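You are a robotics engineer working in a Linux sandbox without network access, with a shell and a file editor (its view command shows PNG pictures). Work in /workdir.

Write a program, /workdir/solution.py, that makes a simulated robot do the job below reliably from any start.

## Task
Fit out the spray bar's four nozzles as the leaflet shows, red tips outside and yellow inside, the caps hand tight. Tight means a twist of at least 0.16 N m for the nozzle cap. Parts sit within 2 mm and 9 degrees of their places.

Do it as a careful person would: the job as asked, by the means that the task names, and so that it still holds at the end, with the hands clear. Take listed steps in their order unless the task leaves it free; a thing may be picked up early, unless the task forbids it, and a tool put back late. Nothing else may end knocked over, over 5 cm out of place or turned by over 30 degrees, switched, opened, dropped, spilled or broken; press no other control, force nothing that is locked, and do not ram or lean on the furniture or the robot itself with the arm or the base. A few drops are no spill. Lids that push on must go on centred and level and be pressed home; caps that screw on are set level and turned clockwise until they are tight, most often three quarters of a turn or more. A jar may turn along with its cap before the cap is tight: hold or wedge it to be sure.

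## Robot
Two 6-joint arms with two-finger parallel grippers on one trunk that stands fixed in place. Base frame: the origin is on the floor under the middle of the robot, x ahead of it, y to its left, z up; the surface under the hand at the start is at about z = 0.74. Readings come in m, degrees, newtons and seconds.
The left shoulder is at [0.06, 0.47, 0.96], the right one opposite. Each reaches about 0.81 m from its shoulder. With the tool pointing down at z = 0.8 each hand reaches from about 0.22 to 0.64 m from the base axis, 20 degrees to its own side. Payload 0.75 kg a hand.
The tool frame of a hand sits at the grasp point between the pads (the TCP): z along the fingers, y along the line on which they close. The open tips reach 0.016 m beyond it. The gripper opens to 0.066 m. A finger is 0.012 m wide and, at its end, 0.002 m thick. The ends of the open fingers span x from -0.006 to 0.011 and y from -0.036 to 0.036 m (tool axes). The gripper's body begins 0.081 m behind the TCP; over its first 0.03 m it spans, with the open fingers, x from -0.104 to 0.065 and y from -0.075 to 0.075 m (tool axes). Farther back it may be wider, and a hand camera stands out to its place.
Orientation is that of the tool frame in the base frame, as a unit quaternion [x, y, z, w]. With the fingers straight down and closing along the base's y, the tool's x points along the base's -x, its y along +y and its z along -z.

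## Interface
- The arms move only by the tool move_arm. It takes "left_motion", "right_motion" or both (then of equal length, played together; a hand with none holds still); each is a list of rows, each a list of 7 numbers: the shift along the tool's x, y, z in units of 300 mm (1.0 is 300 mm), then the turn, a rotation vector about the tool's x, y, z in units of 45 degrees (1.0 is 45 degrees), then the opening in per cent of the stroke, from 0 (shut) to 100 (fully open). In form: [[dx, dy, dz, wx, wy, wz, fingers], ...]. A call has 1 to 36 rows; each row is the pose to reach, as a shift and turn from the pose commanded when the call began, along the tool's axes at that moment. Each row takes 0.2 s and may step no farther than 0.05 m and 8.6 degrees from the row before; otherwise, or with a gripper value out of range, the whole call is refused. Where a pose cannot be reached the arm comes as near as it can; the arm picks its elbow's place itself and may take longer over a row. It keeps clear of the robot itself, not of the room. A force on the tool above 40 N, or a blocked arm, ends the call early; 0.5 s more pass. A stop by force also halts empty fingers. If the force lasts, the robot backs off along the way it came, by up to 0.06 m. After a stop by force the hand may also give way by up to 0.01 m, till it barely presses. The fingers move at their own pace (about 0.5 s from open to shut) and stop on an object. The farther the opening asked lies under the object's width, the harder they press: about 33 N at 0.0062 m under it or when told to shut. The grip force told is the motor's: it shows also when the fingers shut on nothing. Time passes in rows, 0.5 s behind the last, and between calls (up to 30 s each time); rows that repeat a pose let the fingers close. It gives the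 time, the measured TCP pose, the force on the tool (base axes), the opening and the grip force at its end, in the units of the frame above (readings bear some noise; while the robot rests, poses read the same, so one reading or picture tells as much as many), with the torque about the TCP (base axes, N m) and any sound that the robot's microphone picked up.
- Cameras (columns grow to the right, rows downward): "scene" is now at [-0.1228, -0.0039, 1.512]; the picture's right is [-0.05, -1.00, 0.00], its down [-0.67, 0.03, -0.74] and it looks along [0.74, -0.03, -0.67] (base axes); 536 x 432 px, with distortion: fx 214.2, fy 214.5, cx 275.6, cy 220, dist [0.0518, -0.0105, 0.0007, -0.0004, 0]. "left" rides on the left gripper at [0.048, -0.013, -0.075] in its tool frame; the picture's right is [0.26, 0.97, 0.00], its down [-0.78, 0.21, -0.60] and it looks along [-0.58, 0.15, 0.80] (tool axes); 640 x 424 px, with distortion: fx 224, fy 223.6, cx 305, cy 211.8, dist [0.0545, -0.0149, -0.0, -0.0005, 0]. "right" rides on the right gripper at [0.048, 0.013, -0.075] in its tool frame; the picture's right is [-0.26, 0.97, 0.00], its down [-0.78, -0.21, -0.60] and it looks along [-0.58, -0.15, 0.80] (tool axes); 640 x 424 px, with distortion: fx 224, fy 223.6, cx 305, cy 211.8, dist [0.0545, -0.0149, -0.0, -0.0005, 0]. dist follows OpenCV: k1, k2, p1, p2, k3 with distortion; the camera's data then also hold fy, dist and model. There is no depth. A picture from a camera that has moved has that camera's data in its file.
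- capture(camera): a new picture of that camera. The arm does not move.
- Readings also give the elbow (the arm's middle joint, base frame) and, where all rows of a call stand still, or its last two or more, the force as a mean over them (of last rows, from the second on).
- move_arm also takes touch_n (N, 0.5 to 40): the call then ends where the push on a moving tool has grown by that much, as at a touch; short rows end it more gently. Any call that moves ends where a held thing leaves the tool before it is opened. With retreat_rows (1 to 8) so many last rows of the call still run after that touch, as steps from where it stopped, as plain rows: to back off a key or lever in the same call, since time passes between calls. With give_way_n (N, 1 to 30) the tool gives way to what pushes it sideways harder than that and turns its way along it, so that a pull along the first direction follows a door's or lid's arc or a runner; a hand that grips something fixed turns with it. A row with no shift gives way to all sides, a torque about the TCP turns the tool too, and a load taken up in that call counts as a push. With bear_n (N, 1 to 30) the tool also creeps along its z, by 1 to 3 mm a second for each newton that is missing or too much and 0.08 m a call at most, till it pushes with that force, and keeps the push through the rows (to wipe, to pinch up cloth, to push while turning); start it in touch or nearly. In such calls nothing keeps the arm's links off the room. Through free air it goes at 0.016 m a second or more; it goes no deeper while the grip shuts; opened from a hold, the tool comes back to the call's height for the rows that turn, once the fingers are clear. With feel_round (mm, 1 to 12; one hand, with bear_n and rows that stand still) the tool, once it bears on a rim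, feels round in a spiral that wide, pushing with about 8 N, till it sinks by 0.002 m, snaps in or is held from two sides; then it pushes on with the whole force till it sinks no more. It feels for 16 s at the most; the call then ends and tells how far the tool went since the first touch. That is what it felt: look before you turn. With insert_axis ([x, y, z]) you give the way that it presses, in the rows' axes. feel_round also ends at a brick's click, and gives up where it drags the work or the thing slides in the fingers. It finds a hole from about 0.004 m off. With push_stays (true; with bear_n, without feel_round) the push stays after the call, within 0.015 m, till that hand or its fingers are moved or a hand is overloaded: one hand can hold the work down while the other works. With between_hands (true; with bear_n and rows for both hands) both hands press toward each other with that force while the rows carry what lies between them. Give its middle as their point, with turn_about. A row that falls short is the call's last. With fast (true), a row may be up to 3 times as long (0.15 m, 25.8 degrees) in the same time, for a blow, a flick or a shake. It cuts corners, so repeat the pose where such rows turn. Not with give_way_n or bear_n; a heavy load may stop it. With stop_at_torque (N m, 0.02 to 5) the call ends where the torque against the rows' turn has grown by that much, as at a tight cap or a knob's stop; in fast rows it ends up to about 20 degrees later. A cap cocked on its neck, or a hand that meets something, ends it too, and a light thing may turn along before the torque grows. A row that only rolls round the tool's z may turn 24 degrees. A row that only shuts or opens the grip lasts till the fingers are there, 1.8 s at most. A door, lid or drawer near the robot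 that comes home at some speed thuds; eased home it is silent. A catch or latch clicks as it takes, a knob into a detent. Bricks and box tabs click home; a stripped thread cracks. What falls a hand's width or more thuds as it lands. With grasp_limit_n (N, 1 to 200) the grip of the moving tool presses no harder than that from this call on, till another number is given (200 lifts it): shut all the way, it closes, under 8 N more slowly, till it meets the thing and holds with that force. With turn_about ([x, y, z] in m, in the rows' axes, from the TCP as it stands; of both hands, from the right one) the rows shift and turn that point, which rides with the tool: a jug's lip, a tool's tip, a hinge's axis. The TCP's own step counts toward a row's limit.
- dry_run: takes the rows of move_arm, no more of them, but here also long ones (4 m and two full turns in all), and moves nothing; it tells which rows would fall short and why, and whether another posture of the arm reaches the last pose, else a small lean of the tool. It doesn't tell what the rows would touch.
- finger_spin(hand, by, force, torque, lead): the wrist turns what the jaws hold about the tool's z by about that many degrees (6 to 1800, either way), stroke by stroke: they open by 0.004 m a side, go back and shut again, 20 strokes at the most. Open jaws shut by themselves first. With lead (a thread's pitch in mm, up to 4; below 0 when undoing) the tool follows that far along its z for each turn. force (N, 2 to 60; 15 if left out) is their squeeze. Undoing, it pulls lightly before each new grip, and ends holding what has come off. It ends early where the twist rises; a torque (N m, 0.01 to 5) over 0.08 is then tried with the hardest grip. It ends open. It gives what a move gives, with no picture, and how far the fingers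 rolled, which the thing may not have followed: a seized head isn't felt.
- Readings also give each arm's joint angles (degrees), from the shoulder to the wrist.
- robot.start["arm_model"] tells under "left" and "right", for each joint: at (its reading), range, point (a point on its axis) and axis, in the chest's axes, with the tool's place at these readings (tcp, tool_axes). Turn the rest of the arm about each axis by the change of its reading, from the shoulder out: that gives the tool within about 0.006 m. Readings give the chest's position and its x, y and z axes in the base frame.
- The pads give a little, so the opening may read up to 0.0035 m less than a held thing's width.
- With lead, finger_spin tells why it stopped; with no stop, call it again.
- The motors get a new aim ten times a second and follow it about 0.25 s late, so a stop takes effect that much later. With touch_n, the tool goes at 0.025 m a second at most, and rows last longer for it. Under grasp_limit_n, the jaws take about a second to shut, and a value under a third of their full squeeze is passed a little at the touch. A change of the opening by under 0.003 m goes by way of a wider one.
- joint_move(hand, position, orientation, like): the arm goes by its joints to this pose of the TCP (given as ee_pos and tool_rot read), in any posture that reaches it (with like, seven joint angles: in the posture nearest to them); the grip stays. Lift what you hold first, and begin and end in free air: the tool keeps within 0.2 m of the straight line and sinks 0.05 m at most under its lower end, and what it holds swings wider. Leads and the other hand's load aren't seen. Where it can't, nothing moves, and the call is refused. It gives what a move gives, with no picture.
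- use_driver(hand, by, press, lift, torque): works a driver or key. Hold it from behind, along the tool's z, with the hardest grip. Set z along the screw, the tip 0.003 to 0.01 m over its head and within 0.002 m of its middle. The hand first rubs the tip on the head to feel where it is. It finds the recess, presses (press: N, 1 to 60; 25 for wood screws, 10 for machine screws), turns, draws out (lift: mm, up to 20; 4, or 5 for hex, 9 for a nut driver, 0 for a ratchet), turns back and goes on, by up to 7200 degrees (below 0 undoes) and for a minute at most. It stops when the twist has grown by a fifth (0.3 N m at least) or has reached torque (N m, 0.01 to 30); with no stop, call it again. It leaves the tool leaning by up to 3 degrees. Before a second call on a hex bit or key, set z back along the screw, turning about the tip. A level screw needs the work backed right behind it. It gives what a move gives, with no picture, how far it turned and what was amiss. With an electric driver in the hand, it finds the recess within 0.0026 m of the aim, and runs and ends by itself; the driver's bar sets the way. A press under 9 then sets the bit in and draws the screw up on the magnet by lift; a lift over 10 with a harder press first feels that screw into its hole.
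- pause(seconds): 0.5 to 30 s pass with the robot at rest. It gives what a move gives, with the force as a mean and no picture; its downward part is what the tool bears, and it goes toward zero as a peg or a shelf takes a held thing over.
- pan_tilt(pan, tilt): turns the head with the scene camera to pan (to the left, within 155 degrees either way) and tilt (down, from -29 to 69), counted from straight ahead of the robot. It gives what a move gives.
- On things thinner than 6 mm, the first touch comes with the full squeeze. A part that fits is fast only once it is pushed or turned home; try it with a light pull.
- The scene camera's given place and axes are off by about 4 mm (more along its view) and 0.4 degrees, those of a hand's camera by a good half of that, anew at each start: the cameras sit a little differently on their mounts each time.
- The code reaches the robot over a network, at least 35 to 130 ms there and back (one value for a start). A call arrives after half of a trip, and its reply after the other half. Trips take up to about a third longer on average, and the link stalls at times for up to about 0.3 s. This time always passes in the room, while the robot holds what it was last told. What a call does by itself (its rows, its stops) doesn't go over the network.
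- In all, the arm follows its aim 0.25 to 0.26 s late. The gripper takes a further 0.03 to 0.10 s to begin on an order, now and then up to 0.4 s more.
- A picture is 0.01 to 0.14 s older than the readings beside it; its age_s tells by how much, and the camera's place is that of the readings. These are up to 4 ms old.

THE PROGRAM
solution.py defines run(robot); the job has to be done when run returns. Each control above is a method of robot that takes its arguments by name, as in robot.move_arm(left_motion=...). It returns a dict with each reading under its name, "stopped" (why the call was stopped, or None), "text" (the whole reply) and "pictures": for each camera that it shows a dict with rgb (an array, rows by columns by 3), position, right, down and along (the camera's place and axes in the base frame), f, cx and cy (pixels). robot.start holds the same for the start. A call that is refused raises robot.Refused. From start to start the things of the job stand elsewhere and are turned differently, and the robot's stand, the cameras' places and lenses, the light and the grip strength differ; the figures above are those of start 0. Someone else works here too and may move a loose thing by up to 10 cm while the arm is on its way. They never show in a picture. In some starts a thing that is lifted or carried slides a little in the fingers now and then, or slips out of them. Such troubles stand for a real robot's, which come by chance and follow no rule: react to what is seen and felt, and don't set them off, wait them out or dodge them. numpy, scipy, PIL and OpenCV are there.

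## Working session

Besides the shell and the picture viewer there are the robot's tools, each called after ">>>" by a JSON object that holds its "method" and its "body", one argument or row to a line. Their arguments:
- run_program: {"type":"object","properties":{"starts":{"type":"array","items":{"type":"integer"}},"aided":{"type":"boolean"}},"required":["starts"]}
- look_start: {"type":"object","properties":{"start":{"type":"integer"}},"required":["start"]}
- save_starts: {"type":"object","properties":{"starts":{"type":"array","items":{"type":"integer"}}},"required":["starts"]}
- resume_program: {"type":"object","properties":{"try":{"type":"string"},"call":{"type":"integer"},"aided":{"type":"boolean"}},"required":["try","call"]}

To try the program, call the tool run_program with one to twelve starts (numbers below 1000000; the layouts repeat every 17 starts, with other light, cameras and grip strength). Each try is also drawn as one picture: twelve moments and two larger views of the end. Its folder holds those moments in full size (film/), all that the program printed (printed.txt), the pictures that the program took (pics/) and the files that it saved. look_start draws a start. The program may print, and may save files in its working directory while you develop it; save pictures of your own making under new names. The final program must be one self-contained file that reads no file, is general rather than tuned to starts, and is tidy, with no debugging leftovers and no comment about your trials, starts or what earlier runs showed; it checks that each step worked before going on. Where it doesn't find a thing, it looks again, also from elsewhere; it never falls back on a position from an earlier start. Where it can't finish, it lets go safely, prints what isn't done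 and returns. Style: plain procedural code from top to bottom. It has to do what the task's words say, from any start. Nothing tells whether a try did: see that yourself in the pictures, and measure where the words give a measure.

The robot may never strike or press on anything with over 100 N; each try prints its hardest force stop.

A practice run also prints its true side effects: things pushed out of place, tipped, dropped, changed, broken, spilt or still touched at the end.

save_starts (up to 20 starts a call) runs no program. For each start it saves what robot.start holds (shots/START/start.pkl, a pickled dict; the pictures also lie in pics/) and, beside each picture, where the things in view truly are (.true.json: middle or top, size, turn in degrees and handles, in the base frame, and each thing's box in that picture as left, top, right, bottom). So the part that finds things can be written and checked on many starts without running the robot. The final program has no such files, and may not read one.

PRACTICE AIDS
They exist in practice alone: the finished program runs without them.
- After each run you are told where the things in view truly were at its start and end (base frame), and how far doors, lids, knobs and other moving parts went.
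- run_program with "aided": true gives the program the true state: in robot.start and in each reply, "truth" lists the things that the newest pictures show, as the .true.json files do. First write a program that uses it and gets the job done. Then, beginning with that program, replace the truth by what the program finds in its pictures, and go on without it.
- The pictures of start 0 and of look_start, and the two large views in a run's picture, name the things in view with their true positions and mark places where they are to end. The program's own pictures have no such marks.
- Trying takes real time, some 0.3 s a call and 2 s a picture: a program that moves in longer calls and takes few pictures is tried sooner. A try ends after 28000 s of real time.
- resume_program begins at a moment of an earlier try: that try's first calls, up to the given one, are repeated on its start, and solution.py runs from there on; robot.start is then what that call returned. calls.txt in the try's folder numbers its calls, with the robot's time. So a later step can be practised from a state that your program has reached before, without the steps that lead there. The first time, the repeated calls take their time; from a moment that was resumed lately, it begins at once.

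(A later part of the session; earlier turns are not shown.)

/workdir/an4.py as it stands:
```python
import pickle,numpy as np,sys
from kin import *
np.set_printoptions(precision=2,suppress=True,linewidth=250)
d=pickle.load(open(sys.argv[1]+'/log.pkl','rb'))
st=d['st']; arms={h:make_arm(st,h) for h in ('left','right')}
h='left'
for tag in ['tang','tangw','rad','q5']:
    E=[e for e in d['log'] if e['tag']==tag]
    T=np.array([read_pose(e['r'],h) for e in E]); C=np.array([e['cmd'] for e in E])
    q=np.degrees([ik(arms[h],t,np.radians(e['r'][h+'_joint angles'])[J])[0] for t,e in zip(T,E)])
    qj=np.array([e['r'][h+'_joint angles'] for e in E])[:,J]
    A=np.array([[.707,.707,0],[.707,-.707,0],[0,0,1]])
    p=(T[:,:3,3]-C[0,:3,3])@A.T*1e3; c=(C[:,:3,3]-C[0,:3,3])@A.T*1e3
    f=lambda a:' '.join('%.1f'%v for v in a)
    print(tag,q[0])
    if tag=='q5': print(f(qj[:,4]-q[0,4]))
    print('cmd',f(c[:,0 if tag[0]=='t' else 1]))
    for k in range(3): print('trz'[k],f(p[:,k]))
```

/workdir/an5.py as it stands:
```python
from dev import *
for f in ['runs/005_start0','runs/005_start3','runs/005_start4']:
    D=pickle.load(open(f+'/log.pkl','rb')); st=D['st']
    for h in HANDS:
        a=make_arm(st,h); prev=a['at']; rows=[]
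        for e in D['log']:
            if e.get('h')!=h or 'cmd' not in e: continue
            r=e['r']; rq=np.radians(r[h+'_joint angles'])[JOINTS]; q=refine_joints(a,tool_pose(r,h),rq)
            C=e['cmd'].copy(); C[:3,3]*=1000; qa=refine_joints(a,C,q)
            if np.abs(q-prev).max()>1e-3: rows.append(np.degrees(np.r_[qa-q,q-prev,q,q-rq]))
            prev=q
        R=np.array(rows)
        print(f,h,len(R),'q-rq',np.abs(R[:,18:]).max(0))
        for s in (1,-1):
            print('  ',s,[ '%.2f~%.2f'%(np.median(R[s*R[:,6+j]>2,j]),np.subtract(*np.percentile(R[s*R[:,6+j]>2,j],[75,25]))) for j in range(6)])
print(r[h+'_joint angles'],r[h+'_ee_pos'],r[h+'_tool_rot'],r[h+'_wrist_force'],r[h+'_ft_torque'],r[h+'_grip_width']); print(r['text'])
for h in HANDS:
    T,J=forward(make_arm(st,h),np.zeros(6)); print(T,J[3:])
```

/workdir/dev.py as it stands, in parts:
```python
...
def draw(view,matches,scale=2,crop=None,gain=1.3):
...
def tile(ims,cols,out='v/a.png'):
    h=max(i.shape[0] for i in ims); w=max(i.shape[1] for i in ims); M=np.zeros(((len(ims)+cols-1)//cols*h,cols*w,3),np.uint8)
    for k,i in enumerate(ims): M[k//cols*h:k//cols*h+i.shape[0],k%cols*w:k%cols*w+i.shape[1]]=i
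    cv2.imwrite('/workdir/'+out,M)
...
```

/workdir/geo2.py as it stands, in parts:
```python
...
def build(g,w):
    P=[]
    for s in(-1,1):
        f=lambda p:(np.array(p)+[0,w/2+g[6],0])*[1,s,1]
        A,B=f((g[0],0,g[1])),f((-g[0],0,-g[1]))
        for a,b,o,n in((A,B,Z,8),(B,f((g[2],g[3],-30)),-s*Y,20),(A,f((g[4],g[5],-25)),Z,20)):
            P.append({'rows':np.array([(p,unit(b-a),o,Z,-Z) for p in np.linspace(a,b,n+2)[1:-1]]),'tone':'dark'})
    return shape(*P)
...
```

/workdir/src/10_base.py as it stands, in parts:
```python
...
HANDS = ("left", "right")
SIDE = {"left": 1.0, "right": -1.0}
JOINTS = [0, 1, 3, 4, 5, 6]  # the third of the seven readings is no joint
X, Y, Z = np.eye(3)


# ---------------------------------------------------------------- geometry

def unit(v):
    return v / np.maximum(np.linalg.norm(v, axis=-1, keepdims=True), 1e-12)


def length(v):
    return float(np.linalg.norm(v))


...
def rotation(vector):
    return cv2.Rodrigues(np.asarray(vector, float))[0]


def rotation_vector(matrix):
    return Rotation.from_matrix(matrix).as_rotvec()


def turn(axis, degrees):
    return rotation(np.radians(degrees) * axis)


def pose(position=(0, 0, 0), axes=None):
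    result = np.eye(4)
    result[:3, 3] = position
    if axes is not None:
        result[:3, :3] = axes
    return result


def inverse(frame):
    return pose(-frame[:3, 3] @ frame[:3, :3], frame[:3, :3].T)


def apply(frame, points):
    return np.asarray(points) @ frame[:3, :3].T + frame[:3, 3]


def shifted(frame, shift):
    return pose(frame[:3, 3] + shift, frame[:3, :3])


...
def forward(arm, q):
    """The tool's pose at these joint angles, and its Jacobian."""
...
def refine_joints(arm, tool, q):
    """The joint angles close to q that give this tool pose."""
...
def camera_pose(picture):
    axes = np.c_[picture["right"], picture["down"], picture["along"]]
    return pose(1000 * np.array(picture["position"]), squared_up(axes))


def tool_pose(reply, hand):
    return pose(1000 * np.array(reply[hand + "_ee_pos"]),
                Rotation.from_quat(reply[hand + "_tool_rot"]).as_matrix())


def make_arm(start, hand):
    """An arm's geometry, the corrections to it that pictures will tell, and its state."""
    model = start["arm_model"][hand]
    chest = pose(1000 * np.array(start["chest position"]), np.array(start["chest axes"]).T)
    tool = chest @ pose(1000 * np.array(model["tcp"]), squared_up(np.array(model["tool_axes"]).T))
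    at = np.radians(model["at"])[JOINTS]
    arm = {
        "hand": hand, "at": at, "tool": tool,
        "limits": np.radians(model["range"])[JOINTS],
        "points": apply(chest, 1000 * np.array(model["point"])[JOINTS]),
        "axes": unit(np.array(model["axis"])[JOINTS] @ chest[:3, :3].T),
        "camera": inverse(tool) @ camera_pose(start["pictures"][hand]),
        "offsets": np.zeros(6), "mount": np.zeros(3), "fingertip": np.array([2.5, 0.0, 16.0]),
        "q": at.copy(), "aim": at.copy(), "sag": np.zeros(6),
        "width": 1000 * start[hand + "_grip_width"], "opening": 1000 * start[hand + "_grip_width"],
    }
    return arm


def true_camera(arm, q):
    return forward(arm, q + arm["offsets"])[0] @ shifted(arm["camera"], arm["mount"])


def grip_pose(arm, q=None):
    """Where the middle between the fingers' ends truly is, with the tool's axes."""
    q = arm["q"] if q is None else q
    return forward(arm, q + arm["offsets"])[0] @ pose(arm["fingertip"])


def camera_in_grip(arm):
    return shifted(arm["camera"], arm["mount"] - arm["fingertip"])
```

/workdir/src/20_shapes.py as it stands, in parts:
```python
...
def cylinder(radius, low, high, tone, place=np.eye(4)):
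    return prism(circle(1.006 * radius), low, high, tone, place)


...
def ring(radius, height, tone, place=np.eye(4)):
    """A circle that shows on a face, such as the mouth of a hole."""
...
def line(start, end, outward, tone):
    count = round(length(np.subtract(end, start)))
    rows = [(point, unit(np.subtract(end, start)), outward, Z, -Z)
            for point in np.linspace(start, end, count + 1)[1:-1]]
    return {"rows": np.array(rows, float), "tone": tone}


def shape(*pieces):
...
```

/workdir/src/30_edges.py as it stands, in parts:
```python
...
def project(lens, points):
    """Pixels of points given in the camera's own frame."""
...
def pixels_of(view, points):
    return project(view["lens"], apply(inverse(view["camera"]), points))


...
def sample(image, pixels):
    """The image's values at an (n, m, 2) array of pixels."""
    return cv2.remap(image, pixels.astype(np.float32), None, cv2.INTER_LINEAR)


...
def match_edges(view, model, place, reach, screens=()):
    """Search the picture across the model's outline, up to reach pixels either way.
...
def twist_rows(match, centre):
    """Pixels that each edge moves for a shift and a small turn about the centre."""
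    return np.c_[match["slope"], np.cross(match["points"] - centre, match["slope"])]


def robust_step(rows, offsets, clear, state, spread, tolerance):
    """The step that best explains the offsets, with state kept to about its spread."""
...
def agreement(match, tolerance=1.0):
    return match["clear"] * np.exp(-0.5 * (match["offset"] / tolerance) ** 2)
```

View /workdir/v/a.png

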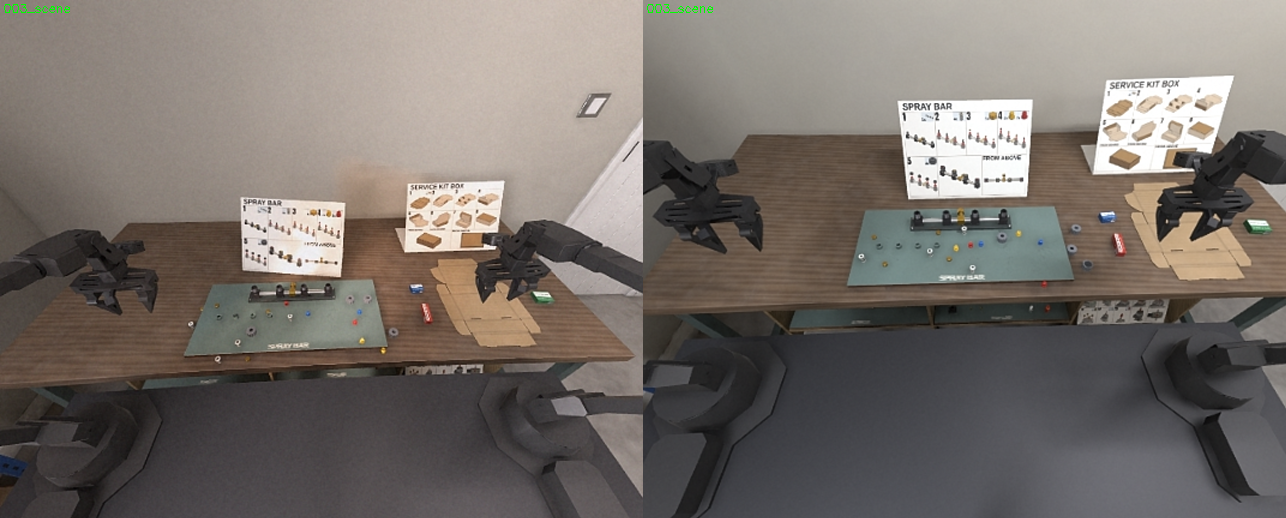

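```bash
cd /workdir && python3 - <<'E'
s=open('src/10_base.py').read()
s=s.replace('''        "offsets": np.zeros(6), "mount": np.zeros(3), "fingertip": np.array([2.5, 0.0, 16.0]),
        "q": at.copy(), "aim": at.copy(), "sag": np.zeros(6),
        "width": 1000 * start[hand + "_grip_width"], "opening": 1000 * start[hand + "_grip_width"],
    }
    return arm
''','''        "offsets": np.zeros(6), "mount": np.zeros(3), "fingertip": FINGERTIP.copy(),
        "q": at.copy(), "aim": tool_pose(start, hand), "lead": np.zeros(6), "sag": np.zeros(6),
        "width": 1000 * start[hand + "_grip_width"], "opening": STROKE,
    }
    arm["signs"] = np.sign(forward(arm, np.zeros(6))[1][3:].sum(axis=0))
    return arm
''')
s=s.replace('''X, Y, Z = np.eye(3)
''','''X, Y, Z = np.eye(3)
STROKE = 66.0
FINGERTIP = np.array([4.5, 0.0, 15.6])  # middle of the fingers' ends, in the tool frame
UPPER_ARM, FOREARM, WRIST_TO_TOOL, ELBOW_SET = 305.8, 300.0, 200.0, 0.1958
TABLE_TOP = 740.0
''')
s+='''def hand_axes(heading, lean):
    """Fingers down and closing level, the camera toward the heading, the tips leaning that way."""
    return turn(Z, heading) @ turn(Y, -lean) @ np.diag([1.0, -1.0, -1.0])


def bearing(arm, point):
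    reach = point - arm["points"][1]
    return float(np.degrees(np.arctan2(reach[1], reach[0])))


def solve_joints(arm, grip):
    """The joint readings that put the fingers' ends at this pose, or None if out of reach."""
    tool = grip @ pose(-arm["fingertip"])
    wrist = apply(tool, -WRIST_TO_TOOL * Z) - arm["points"][1]
    cosine = (wrist @ wrist - UPPER_ARM ** 2 - FOREARM ** 2) / (2 * UPPER_ARM * FOREARM)
    if abs(cosine) > 0.99:
        return None
    bend, waist = np.arccos(cosine), np.arctan2(wrist[1], wrist[0])
    shoulder = (np.arctan2(length(wrist[:2]), wrist[2]) - ELBOW_SET
                - np.arctan2(FOREARM * np.sin(bend), UPPER_ARM + FOREARM * cosine))
    rest = (rotation(waist * Z) @ rotation((shoulder + bend + ELBOW_SET) * Y)).T @ tool[:3, :3]
    q = np.array([waist, shoulder, bend + ELBOW_SET, np.arctan2(rest[1, 2], rest[0, 2]),
                  np.arccos(np.clip(rest[2, 2], -1, 1)), np.arctan2(rest[2, 1], -rest[2, 0])])
    return refine_joints(arm, tool, q * arm["signs"]) - arm["offsets"]


def ease(arm, q):
    """Degrees by which a posture keeps from joint limits, a straight elbow and a straight wrist."""
    if q is None:
        return -1.0
    return float(np.degrees(min((q - arm["limits"][:, 0]).min(), (arm["limits"][:, 1] - q).min(),
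                                0.5 * (q[2] - 0.5), q[4] - 0.2, 2.6 - q[2])))


'''
open('src/10_base.py','w').write(s)
E
cat > src/25_models.py <<'E'
# ---------------------------------------------------------------- the things, as measured
# The board's frame has its origin in the middle of its top, and the bar's on the board under its
# tee. A part's frame is in its middle, with z the way that is up when it is fitted.

BOARD_HALF, BOARD_THICK = np.array([150.0, 320.0]), 14.0
BAR_ON_BOARD = pose((75, 0, 0))
NECKS = [pose((0, y, 55)) for y in (135, 45, -45, -135)]
HOLDERS = [pose((-15.3, 75 + 58 * k, 0)) for k in range(4)]

BOARD = shape(
    box(-150, 150, -320, 320, -BOARD_THICK, 0, "green", 10.0),
    box(48.5, 60.5, -161.5, 161.5, 0, 9.3, "dark"),
    *[box(48.5, 101.5, low, low + 11.5, 0, 9.3, "dark") for low in (-161.5, 150)],
    *[box(90, 101.5, low, low + 20, 0, 9.3, "dark") for low in (-150, 130)],
    *[ring(3, 10, "bright", pose((x, y, 0))) for x in (54.5, 95.5) for y in (-155.5, 155.5)],
    *[ring(5.5, 10.5, "dark", holder) for holder in HOLDERS],
    *[cylinder(8.2, 0, 10.5, None, holder) for holder in HOLDERS],
    *[box(61, 89, neck[1, 3] - 14, neck[1, 3] + 14, 0, 55, None) for neck in NECKS],
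    box(67, 83, -135, 135, 10, 26, None), box(65, 120, -10, 10, 8, 28, None))

BAR = shape(
    *[box(-14, 14, neck[1, 3] - 14, neck[1, 3] + 14, 9, 30, "dark") for neck in NECKS],
    *[cylinder(10.5, -16, 0, "dark", neck) for neck in NECKS],
    *[cylinder(12, -25, -17, None, neck) for neck in NECKS],
    box(-10.3, 10.3, -10.3, 10.3, 8.7, 28.3, "yellow"), box(5, 45, -10, 10, 8, 28, None),
    cylinder(8, -135, 135, None, pose((0, 0, 18), turn(X, 90))))

# Corners of a finger: y counts outward from its pad, and z back from its end.
FINGER_END = np.array([(5.24, 0, 0), (-5.24, 0, 0)])
FINGER_HULL = np.array([(4.6, 0, 0), (-4.6, 0, 0), (-36, 9.4, -71), (15, 8, -75), (5.5, 36, -37),
                        (20, 50, -60), (-36, 70, -75), (20, 70, -75)])


def on_finger(points, width, side):
    return (np.asarray(points) + Y * width / 2) * (1, side, 1)


def finger_edges(width):
    lines = []
    for side in (-1, 1):
        front, back, inner, outer = on_finger([*FINGER_END, (-15.85, 2.89, -30), (9.2, 14.4, -25)],
                                              width, side)
        lines += [line(front, back, Z, "dark"), line(back, inner, -side * Y, "dark"),
                  line(front, outer, Z, "dark")]
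    return shape(*lines)


E
cat > src/40_motion.py <<'E'
# ---------------------------------------------------------------- motion
# A joint comes to rest short of its aim by its friction and its sag, so each aim leads by that.

FRICTION = np.radians([0.06, 0.65, 0.45, 0.2, 0.22, 0.25])
CLEAR_HEIGHT = TABLE_TOP + 125


def take_readings(world, reply):
    for hand, arm in world["arms"].items():
        rough = np.radians(reply[hand + "_joint angles"])[JOINTS]
        arm["q"] = refine_joints(arm, tool_pose(reply, hand), rough)
        arm["width"] = 1000 * reply[hand + "_grip_width"]


def drive(world, arm, path, opening=None, free=True, **options):
    """Take the arm through these joint angles, a row each. Free says that it touches nothing."""
    arm["opening"] = arm["opening"] if opening is None else opening
    percent = float(np.clip(100 * arm["opening"] / STROKE, 0, 100))
    for first in range(0, len(path), 36):
        before, previous, back, rows = arm["q"], arm["q"], inverse(arm["aim"]), []
        for q in path[first:first + 36]:
            arm["lead"] = np.clip(arm["lead"] + 15 * (q - previous), -FRICTION, FRICTION)
            arm["aim"], previous = forward(arm, q + arm["lead"] + arm["sag"])[0], q
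            step = back @ arm["aim"]
            rows.append([*(step[:3, 3] / 300).tolist(),
                         *(np.degrees(rotation_vector(step[:3, :3])) / 45).tolist(), percent])
        reply = world["robot"].move_arm(**{arm["hand"] + "_motion": rows}, **options)
        take_readings(world, reply)
        trace(world, arm, "move", reply, goal=previous, options=options)  #dev
        if reply["stopped"]:
            arm["aim"], arm["lead"] = tool_pose(reply, arm["hand"]), -arm["sag"]
            return reply
    if free:
        slid = (arm["q"] - before) * np.trunc(arm["lead"] / FRICTION) > 0.001
        arm["sag"] = np.clip(arm["sag"] + np.where(slid, 0.7, 0.5) * (previous - arm["q"]),
                             -0.03, 0.03)
    return reply


def straight_path(arm, start, end, pace):
    """Joint angles along the straight way between two poses of the fingers' ends."""
    shift, swing = end[:3, 3] - start[:3, 3], rotation_vector(end[:3, :3] @ start[:3, :3].T)
    count = int(max(1, np.ceil(length(shift) / pace), np.ceil(length(swing) / 0.08)))
    path = [solve_joints(arm, pose(start[:3, 3] + part * shift,
                                   rotation(part * swing) @ start[:3, :3]))
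            for part in np.arange(1, count + 1) / count]
    return [q for q in path if q is not None] or [arm["q"]]


def glide(world, arm, grip, opening=None, pace=15.0, free=True, **options):
    path = straight_path(arm, grip_pose(arm), grip, pace)
    return drive(world, arm, path, opening, free, **options)


def lifted(arm, q, height):
    """The posture q, raised at the shoulder till the fingers' ends are at least this high."""
    place = grip_pose(arm, q)[:3, 3]
    missing = max(0.0, height - place[2]) / length((place - arm["points"][1])[:2])
    return q - missing * np.eye(6)[1]


def travel(world, arm, grip, opening=None):
    """Go up, over everything on the board, and straight down to this pose."""
    here = grip_pose(arm)
    leave, arrive = (shifted(end, max(0.0, CLEAR_HEIGHT - end[2, 3]) * Z) for end in (here, grip))
    rise, descent = straight_path(arm, here, leave, 20), straight_path(arm, grip, arrive, 20)[::-1]
    change = descent[0] - rise[-1]
    ways = [lifted(arm, rise[-1] + part * change, CLEAR_HEIGHT) for part in np.linspace(0, 1, 13)]
    steps = [inverse(forward(arm, a)[0]) @ forward(arm, b)[0] for a, b in zip(ways, ways[1:])]
    rows = np.cumsum([0] + [max(length(step[:3, 3]) / 28, length(rotation_vector(step[:3, :3])) / 0.09)
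                            for step in steps])
    marks = np.linspace(0, rows[-1], int(rows[-1]) + 2)[1:-1]
    over = np.transpose([np.interp(marks, rows, joint) for joint in np.transpose(ways)])
    return drive(world, arm, [*rise, *over, *descent, solve_joints(arm, grip)], opening)


def park(world, arm):
    """Go to the arm's own side, out of the other arm's way."""
    travel(world, arm, pose((330, 480 * SIDE[arm["hand"]], 960), hand_axes(180, 0)))


def reset_aim(world, arm):
    """Give the arm, which is in free air, an aim that is known exactly."""
    aim = forward(arm, arm["q"] + arm["sag"])[0]
    reply = world["robot"].joint_move(
        hand=arm["hand"], position=(aim[:3, 3] / 1000).tolist(),
        orientation=Rotation.from_matrix(aim[:3, :3]).as_quat().tolist(),
        like=np.degrees(np.insert(arm["q"], 2, 0.0)).tolist())
    arm["aim"], arm["lead"] = aim, np.zeros(6)
    take_readings(world, reply)


E
cat > src/50_looking.py <<'E'
# ---------------------------------------------------------------- looking and calibrating

def make_view(picture):
    free = np.zeros(picture["rgb"].shape[:2], np.uint8)
    free[3:-3, 3:-3] = 1
    return {"smooth": cv2.GaussianBlur(np.asarray(picture["rgb"], np.uint8), (0, 0), 0.7),
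            "lens": np.r_[picture["f"], picture["fy"], picture["cx"], picture["cy"], picture["dist"]],
            "camera": camera_pose(picture), "free": free}


def mask_fingers(arm, view, margin=5):
    view["free"][3:-3, 3:-3] = 1
    for side in (-1, 1):
        corners = apply(inverse(camera_in_grip(arm)), on_finger(FINGER_HULL, view["width"], side))
        hull = cv2.convexHull(np.rint(project(view["lens"], corners)).astype(np.int32))
        cv2.fillConvexPoly(view["free"], hull, 0)
        cv2.polylines(view["free"], [hull], True, 0, margin)


def look(world, arm):
    """A picture from this hand, placed by the arm's readings."""
    reply = world["robot"].capture(camera=arm["hand"])
    take_readings(world, reply)
    view = make_view(reply["pictures"][arm["hand"]])
    arm["q"] = refine_joints(arm, view["camera"] @ inverse(arm["camera"]), arm["q"])
    view.update(hand=arm["hand"], q=arm["q"], width=arm["width"], camera=true_camera(arm, arm["q"]))
    mask_fingers(arm, view)
    trace(world, arm, "look", reply, view=view)  #dev
    return view


def find_board(world):
    """The board's pose from the head camera: the greenest rectangle of its size."""
    view = make_view(world["robot"].capture(camera="scene")["pictures"]["scene"])
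    height, step = TABLE_TOP + BOARD_THICK, 4.0
    grid = np.stack([*np.mgrid[100:900:step, -700:700:step], np.full((200, 350), height)], axis=-1)
    colours = np.log(10.0 + sample(view["smooth"], pixels_of(view, grid)))
    green = np.clip(colours[..., 1] - colours[..., 0], -0.3, 0.3).astype(np.float32)
    offsets = np.stack([*np.mgrid[-55:56, -95:96], np.zeros((111, 191))], axis=-1) * step
    found = []
    for yaw in range(-12, 13):
        beyond = (np.abs((offsets @ turn(Z, yaw))[..., :2]) - BOARD_HALF).max(axis=-1)
        pattern = (-np.sign(beyond) * (np.abs(beyond) < 25)).astype(np.float32)
        scores = cv2.filter2D(green, -1, pattern / np.abs(pattern).sum())
        best = np.unravel_index(scores.argmax(), scores.shape)
        found.append((scores[best], pose(grid[best], turn(Z, yaw))))
    score, board = max(found, key=lambda item: item[0])
    note("board", score, board[:3, 3], board[1, 0])  #dev
    return board if score > 0.03 else None


def calibrate_fingers(arm, views):
    """Find where the fingers' ends are in front of the hand's camera."""
    state = np.zeros(3)
    for reach in (12, 8, 5, 3, 2):
        matches = [match_edges({**view, "camera": arm["camera"], "free": np.ones_like(view["free"])},
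                               finger_edges(view["width"]), pose(FINGERTIP + state), reach)
                   for view in views]
        match = {key: np.concatenate([m[key] for m in matches]) for key in matches[0]}
        state += robust_step(match["slope"], match["offset"], match["clear"], state, [3] * 3, reach / 3)
    arm["fingertip"] = FINGERTIP + state + arm["mount"]
    note("fingers", arm["hand"], state, agreement(match).mean())  #dev
    for view in views:
        mask_fingers(arm, view)


def calibrate_arms(world, views):
    """Fit each arm's joint offsets and camera mount, and the board's place, to the pictures."""
    arms, state, board = world["arms"], np.zeros(21), world["board"]
    spread = ([0.04] * 6 + [2] * 3) * 2 + [4, 4, 0.01]
    for reach in (36, 24, 14, 8, 5, 3):
        rows, matches = [], []
        for view in views:
            arm, column = arms[view["hand"]], 9 * HANDS.index(view["hand"])
            view["camera"] = true_camera(arm, view["q"])
            tool, jacobian = forward(arm, view["q"] + arm["offsets"])
            for model, place in ((BOARD, world["board"]), (BAR, world["board"] @ BAR_ON_BOARD)):
                match = match_edges(view, model, place, reach)
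                match["clear"] *= (reach < 10) | (model["tone"][match["chosen"]] == "green")
                block = np.zeros((len(match["offset"]), 21))
                block[:, column:column + 6] = -twist_rows(match, tool[:3, 3]) @ jacobian
                block[:, column + 6:column + 9] = -match["slope"] @ tool[:3, :3]
                block[:, 18:] = twist_rows(match, world["board"][:3, 3])[:, [0, 1, 5]]
                rows.append(block)
                matches.append(match)
        match = {key: np.concatenate([m[key] for m in matches]) for key in matches[0]}
        state += robust_step(np.vstack(rows), match["offset"], 0.1 * match["clear"], state, spread,
                             reach / 3)
        for arm, values in zip((arms[hand] for hand in HANDS), state[:18].reshape(2, 9)):
            arm["fingertip"] = arm["fingertip"] + values[6:] - arm["mount"]
            arm["offsets"], arm["mount"] = values[:6].copy(), values[6:].copy()
        world["board"] = pose(board[:3, 3] + (*state[18:20], 0), rotation(state[20] * Z) @ board[:3, :3])
    world["bar"] = world["board"] @ BAR_ON_BOARD
    note("calibration", state * (([57.3] * 6 + [1] * 3) * 2 + [1, 1, 57.3]), agreement(match, 2).mean())  #dev
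    return agreement(match, 2).mean() > 0.25


def place_camera(world, view):
    """Correct the camera's pose by the edges of the board and the bar."""
    state = np.zeros(6)
    for reach in (6, 3, 2):
        eye = view["camera"][:3, 3]
        matches = [match_edges(view, BOARD, world["board"], reach),
                   match_edges(view, BAR, world["bar"], reach)]
        match = {key: np.concatenate([m[key] for m in matches]) for key in matches[0]}
        step = robust_step(-twist_rows(match, eye), match["offset"], 0.3 * match["clear"], state,
                           [1.2] * 3 + [0.004] * 3, reach / 3)
        state += step
        view["camera"] = pose(eye + step[:3], rotation(step[3:]) @ view["camera"][:3, :3])
    view["fit"] = state * [1, 1, 1, 57.3, 57.3, 57.3], agreement(match).sum()  #dev


def viewpoint(arm, point, preferred, lean=30.0):
    """An easy pose with the fingers' ends at the point, its heading near the preferred one."""
    choices = []
    for heading in range(0, 360, 15):
        grip = pose(point, hand_axes(preferred + heading, lean))
        room = length((apply(grip, (-60, 0, -130)) - arm["points"][1])[:2])
        if room > 190 and ease(arm, solve_joints(arm, grip)) > 8:
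            choices.append((min(heading, 360 - heading), grip))
    return min(choices, key=lambda choice: choice[0])[1] if choices else None


def survey(world, arm):
    """Pictures of this arm's side of the table from many postures."""
    views, side = [], SIDE[arm["hand"]]
    for x, height, swing, across in ((-185, 125, 40, (10, 130, 250, 370)),
                                     (-60, 150, 180, (420, 300, 180)),
                                     (40, 125, -35, (420, 290, 160, 40)),
                                     (-70, 125, -30, (20, 170))):
        for y in across:
            point = np.array([world["board"][0, 3] + x, side * y, TABLE_TOP + height])
            reach = (point - arm["points"][1]) * (1, 1, 0)
            point += unit(reach) * max(0.0, 260 - length(reach))
            grip = viewpoint(arm, point, bearing(arm, point) + side * swing)
            if grip is not None:
                travel(world, arm, grip, STROKE)
                views.append(look(world, arm))
    park(world, arm)
    return views


E
cat > src/05_dev.py <<'E'
import os, pickle, time  #dev
LOG = []  #dev
def note(*words):  #dev
    with np.printoptions(precision=2, suppress=True, linewidth=200):  #dev
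        print(*[round(float(w), 2) if isinstance(w, (float, np.floating)) else w for w in words], flush=True)  #dev
def trace(world, arm, kind, reply, view=None, **more):  #dev
    world["time"] = reply["time"]  #dev
    entry = dict(kind=kind, hand=arm["hand"], reply={k: v for k, v in reply.items() if k != "pictures"}, **{k: np.copy(arm[k]) for k in ("q", "aim", "lead", "sag", "width")}, **more)  #dev
    if view is not None:  #dev
        world["shots"] = view["n"] = entry["n"] = world.get("shots", 0) + 1  #dev
        entry["view"] = {k: v for k, v in view.items() if k not in ("smooth", "free")}  #dev
    if reply["stopped"]: note("STOPPED", reply["time"], reply["stopped"])  #dev
    LOG.append(entry)  #dev
    with open("log.pkl", "ab") as f: pickle.dump(entry, f)  #dev
def keep(world, name):  #dev
    pickle.dump({k: v for k, v in world.items() if k != "robot"}, open(name + ".pkl", "wb"))  #dev
E
cat > build.sh <<'E'
#!/bin/bash
# build.sh [experiment.py | final]
cd /workdir
if [ "$1" = final ]; then cat src/*.py | grep -v '#dev$' > solution.py; else cat src/*.py $1 > solution.py; fi
python3 -m py_compile solution.py && rm -rf __pycache__
E
chmod +x build.sh; mkdir -p x old; mv an4.py e2.py e3.py e4.py errfit.py geo0.py sfm.py an5.py old/
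cat > x/survey.py <<'E'
def run(robot):
    world = {"robot": robot, "arms": {hand: make_arm(robot.start, hand) for hand in HANDS}}
    t=time.time()
    for arm in world["arms"].values():
        reset_aim(world, arm)
        park(world, arm)
    world["board"] = find_board(world)
    keep(world,'w0')
    views=[]
    for arm in world["arms"].values():
        own = survey(world, arm)
        calibrate_fingers(arm, own)
        views += own
    note(time.time()-t, time.process_time(), len(views))
    calibrate_arms(world, views)
    for v in views:
        v["camera"]=true_camera(world["arms"][v["hand"]],v["q"]); place_camera(world, v)
    note(np.std([v['fit'][0] for v in views],axis=0))
    keep(world,'w1')
    note(time.time()-t, time.process_time())
E
./build.sh x/survey.py; python3 - <<'E'
from dev import *
st=pickle.load(open('shots/0/start.pkl','rb'))
for h in HANDS:
    a=make_arm(st,h); print(a['signs'],np.degrees(solve_joints(a,grip_pose(a))),np.degrees(a['at']))
for s in range(17):
    st=pickle.load(open(f'shots/{s}/start.pkl','rb')); print(s,st['left_ee_pos'],st['right_ee_pos'],st['head pan, tilt'],st['left_joint angles'][5],st['right_joint angles'][5])
E
```

```text
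[-1.  1.  1. -1.  1. -1.] [15.12  5.38 92.84 -0.06 82.57 15.05] [15.12  5.38 92.84 -0.06 82.57 15.05]
[1. 1. 1. 1. 1. 1.] [54.53 28.45 60.12 -0.03 92.38 54.28] [54.53 28.45 60.12 -0.03 92.38 54.28]
0 [0.4283, 0.3706, 1.0105] [0.3456, -0.0693, 1.0032] [-2.7, 42.3] 82.6 92.4
1 [0.2715, 0.0994, 1.065] [0.3138, -0.1618, 1.0341] [-12.0, 56.9] 96.4 88.1
2 [0.3689, 0.1943, 1.0003] [0.3282, -0.1283, 1.049] [-9.9, 40.9] 83.1 94.0
3 [0.3405, 0.0888, 0.9772] [0.3185, -0.1527, 1.044] [-2.1, 53.4] 84.9 90.7
4 [0.3215, 0.1458, 1.0143] [0.3312, -0.121, 1.0468] [9.6, 59.0] 85.7 94.4
5 [0.3993, 0.2748, 1.0169] [0.3427, -0.0808, 1.0424] [1.1, 51.6] 84.4 98.8
6 [0.4002, 0.2445, 1.011] [0.3451, -0.0719, 1.0184] [-4.9, 51.0] 84.6 95.0
7 [0.4185, 0.2291, 1.005] [0.3366, -0.1045, 0.9776] [7.3, 46.9] 85.4 83.0
8 [0.3828, 0.1647, 0.9779] [0.3624, -0.2064, 1.0283] [1.2, 44.0] 81.7 87.2
9 [0.3545, 0.2197, 1.016] [0.3371, -0.0998, 1.0375] [6.3, 56.2] 84.0 94.9
10 [0.4207, 0.2578, 1.0058] [0.2851, -0.0432, 1.0587] [4.0, 56.3] 84.4 102.5
11 [0.3534, 0.2861, 1.0935] [0.2791, -0.0703, 1.0654] [0.6, 42.5] 96.9 99.7
12 [0.3511, 0.2979, 1.0814] [0.3501, -0.032, 0.9767] [-5.9, 62.4] 94.3 93.6
13 [0.2787, 0.0737, 1.0506] [0.2601, -0.1259, 1.0964] [-7.4, 49.3] 96.4 100.1
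14 [0.2682, 0.1086, 1.075] [0.3285, -0.128, 1.0123] [-16.3, 47.7] 97.4 87.1
15 [0.3414, 0.2399, 1.0531] [0.2792, -0.0719, 1.0679] [-0.2, 40.7] 89.8 100.2
16 [0.3395, 0.095, 1.0379] [0.4422, -0.3219, 1.0057] [-16.0, 41.8] 95.8 83.6
```

>>> {"method": "run_program", "body": {
  "starts": [0]
}}

```text
start 0: the program crashed; ended at 18 s after 8 calls; force stops 0; side effects: none; picture: runs/009_start0/film.png
truly, at the start (base frame, m): nozzle strainer middle [0.416, 0.444, 0.752], turned -18.0 degrees; swirl core middle [0.458, 0.193, 0.758], turned 150.0 degrees; red spray tip middle [0.397, -0.113, 0.761], turned -97.0 degrees; nozzle strainer middle [0.42, 0.11, 0.766], turned 74.0 degrees; swirl core middle [0.49, 0.435, 0.747], turned -2.0 degrees; yellow spray tip middle [0.297, -0.193, 0.748], turned 110.0 degrees; nozzle strainer middle [0.329, 0.267, 0.766], turned -161.0 degrees; swirl core middle [0.494, 0.381, 0.758], turned 179.0 degrees; yellow spray tip middle [0.325, -0.128, 0.761], turned -101.0 degrees; nozzle strainer middle [0.285, 0.319, 0.752], turned 78.0 degrees; red spray tip middle [0.49, 0.13, 0.761], turned 161.0 degrees; nozzle cap middle [0.494, -0.171, 0.763], turned 151.0 degrees; nozzle cap middle [0.374, 0.235, 0.763], turned 128.0 degrees; nozzle cap middle [0.494, -0.106, 0.763], turned 25.0 degrees; nozzle cap middle [0.356, -0.239, 0.749], turned 157.0 degrees; blue spray tip middle [0.44, -0.134, 0.761], turned -90.0 degrees
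truly, at the end (base frame, m): red spray tip middle [0.397, -0.113, 0.761], turned -97.0 degrees; nozzle strainer middle [0.42, 0.11, 0.766], turned 74.0 degrees; yellow spray tip middle [0.297, -0.193, 0.748], turned 110.0 degrees; yellow spray tip middle [0.325, -0.128, 0.761], turned -101.0 degrees; nozzle strainer middle [0.285, 0.319, 0.752], turned 78.0 degrees; nozzle cap middle [0.494, -0.171, 0.763], turned 151.0 degrees; nozzle cap middle [0.374, 0.235, 0.763], turned 128.0 degrees; nozzle cap middle [0.494, -0.106, 0.763], turned 25.0 degrees; nozzle cap middle [0.356, -0.239, 0.749], turned 157.0 degrees; service kit box left front ear middle [0.376, -0.48, 0.741], turned to -0.0 degrees (shut 90.0, open 0.0); spray bar board middle [0.455, 0.11, 0.752], turned -90.0 degrees; blue spray tip middle [0.44, -0.134, 0.761], turned -90.0 degrees; service kit box inner wall middle [0.325, -0.6, 0.741], turned to -0.0 degrees (shut 90.0, open 0.0); service kit box wall top middle [0.351, -0.6, 0.741], turned to -0.0 degrees (shut 90.0, open 0.0); service kit box front wall middle [0.378, -0.6, 0.741], turned to -0.0 degrees (shut 90.0, open 0.0); spark plug packet middle [0.43, -0.375, 0.75], turned -6.0 degrees
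truly, parts that move: service kit box left front ear turns from 90 (shut) to 0 (open) degrees: -0 at the start, -0 to -0 on the way, -0 at the end; service kit box inner wall turns from 90 (shut) to 0 (open) degrees: -0 at the start, -0 to -0 on the way, -0 at the end; service kit box wall top turns from 90 (shut) to 0 (open) degrees: -0 at the start, -0 to -0 on the way, -0 at the end; service kit box front wall turns from 90 (shut) to 0 (open) degrees: -0 at the start, -0 to -0 on the way, -0 at the end
board 0.11 [460. 112. 754.] 0.0
Traceback (most recent call last):
  File "solution.py", line 694, in run
    own = survey(world, arm)
  File "solution.py", line 679, in survey
    views.append(look(world, arm))
                 ~~~~^^^^^^^^^^^^
  File "solution.py", line 564, in look
    take_readings(world, reply)
    ~~~~~~~~~~~~~^^^^^^^^^^^^^^
  File "solution.py", line 459, in take_readings
    rough = np.radians(reply[hand + "_joint angles"])[JOINTS]
                       ~~~~~^^^^^^^^^^^^^^^^^^^^^^^^
KeyError: 'left_joint angles'
```

```bash
cd /workdir && python3 - <<'E'
s=open('src/50_looking.py').read()
s=s.replace('''    take_readings(world, reply)
    view = make_view(reply["pictures"][arm["hand"]])''','''    view = make_view(reply["pictures"][arm["hand"]])''')
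open('src/50_looking.py','w').write(s)
s=open('src/05_dev.py').read()
s=s.replace('''world["time"] = reply["time"]  #dev''','''world["time"] = reply.get("time", world.get("time"))  #dev''').replace('if reply["stopped"]','if reply.get("stopped")')
open('src/05_dev.py','w').write(s)
E
./build.sh x/survey.py
```

```text
(no output)
```

>>> {"method": "run_program", "body": {
  "starts": [0]
}}

```text
start 0: the program ran to its end; ended at 111 s after 63 calls; force stops 0; side effects: none; picture: runs/010_start0/film.png
truly, at the start (base frame, m): nozzle strainer middle [0.416, 0.444, 0.752], turned -18.0 degrees; swirl core middle [0.458, 0.193, 0.758], turned 150.0 degrees; red spray tip middle [0.397, -0.113, 0.761], turned -97.0 degrees; nozzle strainer middle [0.42, 0.11, 0.766], turned 74.0 degrees; swirl core middle [0.49, 0.435, 0.747], turned -2.0 degrees; yellow spray tip middle [0.297, -0.193, 0.748], turned 110.0 degrees; nozzle strainer middle [0.329, 0.267, 0.766], turned -161.0 degrees; swirl core middle [0.494, 0.381, 0.758], turned 179.0 degrees; yellow spray tip middle [0.325, -0.128, 0.761], turned -101.0 degrees; nozzle strainer middle [0.285, 0.319, 0.752], turned 78.0 degrees; red spray tip middle [0.49, 0.13, 0.761], turned 161.0 degrees; nozzle cap middle [0.494, -0.171, 0.763], turned 151.0 degrees; nozzle cap middle [0.374, 0.235, 0.763], turned 128.0 degrees; nozzle cap middle [0.494, -0.106, 0.763], turned 25.0 degrees; nozzle cap middle [0.356, -0.239, 0.749], turned 157.0 degrees; blue spray tip middle [0.44, -0.134, 0.761], turned -90.0 degrees
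truly, at the end (base frame, m): nozzle strainer middle [0.416, 0.444, 0.752], turned -18.0 degrees; red spray tip middle [0.397, -0.113, 0.761], turned -97.0 degrees; nozzle strainer middle [0.42, 0.11, 0.766], turned 74.0 degrees; yellow spray tip middle [0.297, -0.193, 0.748], turned 110.0 degrees; nozzle strainer middle [0.329, 0.267, 0.766], turned -161.0 degrees; nozzle strainer middle [0.285, 0.319, 0.752], turned 78.0 degrees; swirl core middle [0.289, 0.234, 0.744], turned 106.0 degrees; red spray tip middle [0.49, 0.13, 0.761], turned 161.0 degrees; nozzle cap middle [0.494, -0.171, 0.763], turned 151.0 degrees; nozzle cap middle [0.374, 0.235, 0.763], turned 128.0 degrees; nozzle cap middle [0.494, -0.106, 0.763], turned 25.0 degrees; nozzle cap middle [0.356, -0.239, 0.749], turned 157.0 degrees; service kit box left front ear middle [0.376, -0.48, 0.741], turned to -0.0 degrees (shut 90.0, open 0.0); service kit box inner wall middle [0.325, -0.6, 0.741], turned to -0.0 degrees (shut 90.0, open 0.0); service kit box wall top middle [0.351, -0.6, 0.741], turned to -0.0 degrees (shut 90.0, open 0.0); service kit box front wall middle [0.378, -0.6, 0.741], turned to -0.0 degrees (shut 90.0, open 0.0)
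truly, parts that move: service kit box left front ear turns from 90 (shut) to 0 (open) degrees: -0 at the start, -0 to -0 on the way, -0 at the end; service kit box inner wall turns from 90 (shut) to 0 (open) degrees: -0 at the start, -0 to -0 on the way, -0 at the end; service kit box wall top turns from 90 (shut) to 0 (open) degrees: -0 at the start, -0 to -0 on the way, -0 at the end; service kit box front wall turns from 90 (shut) to 0 (open) degrees: -0 at the start, -0 to -0 on the way, -0 at the end; service kit box left side turns from 90 (shut) to 0 (open) degrees: 0 at the start, 0 to 0 on the way, 0 at the end; service kit box left back ear turns from 90 (shut) to 0 (open) degrees: 0 at the start, 0 to 0 on the way, 0 at the end
board 0.12 [460. 112. 754.] 0.0
fingers left [ 0.99  0.93 -2.62] 0.91
fingers right [ 0.33 -2.28  4.5 ] 0.93
67.16 3.32 26
calibration [  0.79   0.26   0.26  -2.     1.09   4.15  -1.01  -0.11   1.     0.67  -0.44   0.11  -1.48   1.35  -2.06  -0.92   2.12  -0.89 -11.01  -0.85  -0.03] 0.68
[0.27 0.46 0.32 0.07 0.05 0.06]
69.84 6.0
```

```bash
cd /workdir && cat >> dev.py <<'E'
def read_log(run):
    L=[]
    with open(run+'/log.pkl','rb') as f:
        while True:
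            try: L.append(pickle.load(f))
            except Exception: break
    return L
def run_dir(key):
    return sorted(glob.glob(f'/workdir/runs/*{key}'))[-1] if not os.path.isdir(key) else key
def load_views(run,world=None,only=None):
    L=[e for e in read_log(run) if e['kind']=='look']
    files=sorted([f for f in glob.glob(run+'/pics/*.png') if not f.endswith('scene.png') and not os.path.basename(f).startswith('000_')],key=lambda f:int(os.path.basename(f).split('_')[0]))[-len(L):]
    V=[]
    for e,f in zip(L,files):
        if only is not None and e['n'] not in only: continue
        v=dict(e['view']); v['file']=f; v['rgb']=cv2.imread(f)[:,:,::-1].copy(); v['smooth']=cv2.GaussianBlur(v['rgb'],(0,0),.7); v['free']=np.zeros((424,640),np.uint8)
        if world is not None:
            a=world['arms'][v['hand']]; v['camera']=true_camera(a,v['q']); mask_fingers(a,v); place_camera(world,v)
        V.append(v)
    return V
E
python3 - <<'E'
from dev import *
run='runs/010_start0'; w=pickle.load(open(run+'/w1.pkl','rb'))
for e in read_log(run):
    if e['kind']=='move' and e['hand']=='left':
        a=w['arms'][e['hand']]; print(np.degrees(e['q']-e['goal']),np.degrees(e['sag']),np.round(e['lead']/FRICTION,1),(forward(a,e['q'])[0]-forward(a,e['goal'])[0])[:3,3])
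V=load_views(run,w)
tile([draw(v,[match_edges(v,BOARD,w['board'],2),match_edges(v,BAR,w['bar'],2)],1,gain=1.1) for v in [V[i] for i in(1,5,9,19)]],2)
E
```

```text
[ 0.4   0.2   0.63  0.09 -0.03  0.25] [0. 0. 0. 0. 0. 0.] [-1. -1.  1.  1. -1. -1.] [-3.  -2.3 -4.1]
[-0.38  0.65  0.06 -0.08 -0.32 -0.33] [-0.28 -0.14 -0.44 -0.07  0.02 -0.18] [ 1.  1. -1. -1. -1. -1.] [ 2.35  1.72 -5.42]
[-0.2   0.84 -0.06 -0.05  0.15 -0.18] [-0.28 -0.14 -0.44 -0.07  0.02 -0.18] [ 1.  1. -1. -1. -1. -1.] [ 1.51  2.07 -6.86]
[ 0.04  0.17 -0.15 -0.13 -0.08  0.34] [-0.14 -0.73 -0.4  -0.03 -0.08 -0.05] [-1. -1.  1. -1. -1.  1.] [ 0.14 -1.15 -0.26]
[ 0.06 -0.69  0.27  0.02  0.05 -0.03] [-0.17 -0.85 -0.3   0.06 -0.02 -0.29] [-1. -1.  1. -1.  1.  1.] [-0.56  0.7   2.34]
[-0.03 -0.19  0.03  0.31 -0.18 -0.3 ] [-0.21 -0.36 -0.48  0.04 -0.06 -0.27] [-1. -1.  1.  1.  1.  1.] [-0.48 -0.67  0.14]
[-0.21  0.6  -0.02 -0.13 -0.1   0.09] [-0.19 -0.23 -0.5  -0.18  0.07 -0.06] [-1.  1. -1.  1.  1.  1.] [ 0.03  1.8  -3.86]
[ 0.12  0.28 -0.13  0.09  0.21 -0.3 ] [-0.04 -0.65 -0.49 -0.09  0.14 -0.13] [ 1.  1. -1.  1.  1. -1.] [-0.76 -0.87 -1.16]
[ 0.02  0.02  0.24 -0.12 -0.42  0.41] [-0.12 -0.85 -0.4  -0.15 -0.01  0.09] [ 1.  1. -1. -1.  1.  1.] [ 0.4  -0.01 -1.76]
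[ 0.01  0.04 -0.3  -0.5   0.4   0.43] [-0.13 -0.87 -0.57 -0.06  0.29 -0.2 ] [-1. -1.  1.  1. -1.  1.] [0.26 0.05 0.64]
[-0.02 -0.03 -0.11  0.12  0.4  -0.63] [-0.13 -0.87 -0.57 -0.06  0.29 -0.2 ] [-1. -1.  1.  1. -1. -1.] [-0.24 -0.75  0.74]
[ 0.01 -0.07 -0.1  -0.71  0.3   0.79] [-0.12 -0.85 -0.49 -0.14  0.09  0.24] [ 1.  1. -1. -1.  1.  1.] [-0.57  0.76  0.24]
[-0.11  0.23 -0.11  0.21  0.07 -0.19] [-0.13 -0.8  -0.42  0.35 -0.12 -0.31] [ 1.  1. -1. -1.  1.  1.] [ 0.47  0.3  -1.36]
[ 0.07 -0.08  0.44  0.12 -0.43 -0.22] [-0.06 -0.96 -0.35  0.21 -0.17 -0.18] [ 1.  1. -1. -1.  1.  1.] [-0.84 -0.1  -1.36]
[-0.11  0.54 -0.38  0.05  0.35  0.37] [-0.1  -0.91 -0.65  0.13  0.13 -0.02] [ 1. -1.  1.  1. -1.  1.] [ 0.57  0.07 -3.16]
[-0.18 -0.39 -0.02  0.14  0.24 -0.54] [-0.03 -1.28 -0.38  0.09 -0.12 -0.28] [-1. -1.  1.  1. -1. -1.] [0.66 0.46 3.04]
[-0.04 -0.63  0.2   0.27 -0.37 -0.01] [ 0.1  -1.01 -0.37 -0.01 -0.29  0.1 ] [-1. -1.  1. -1.  1. -1.] [ 0.1 -0.7  2. ]
```

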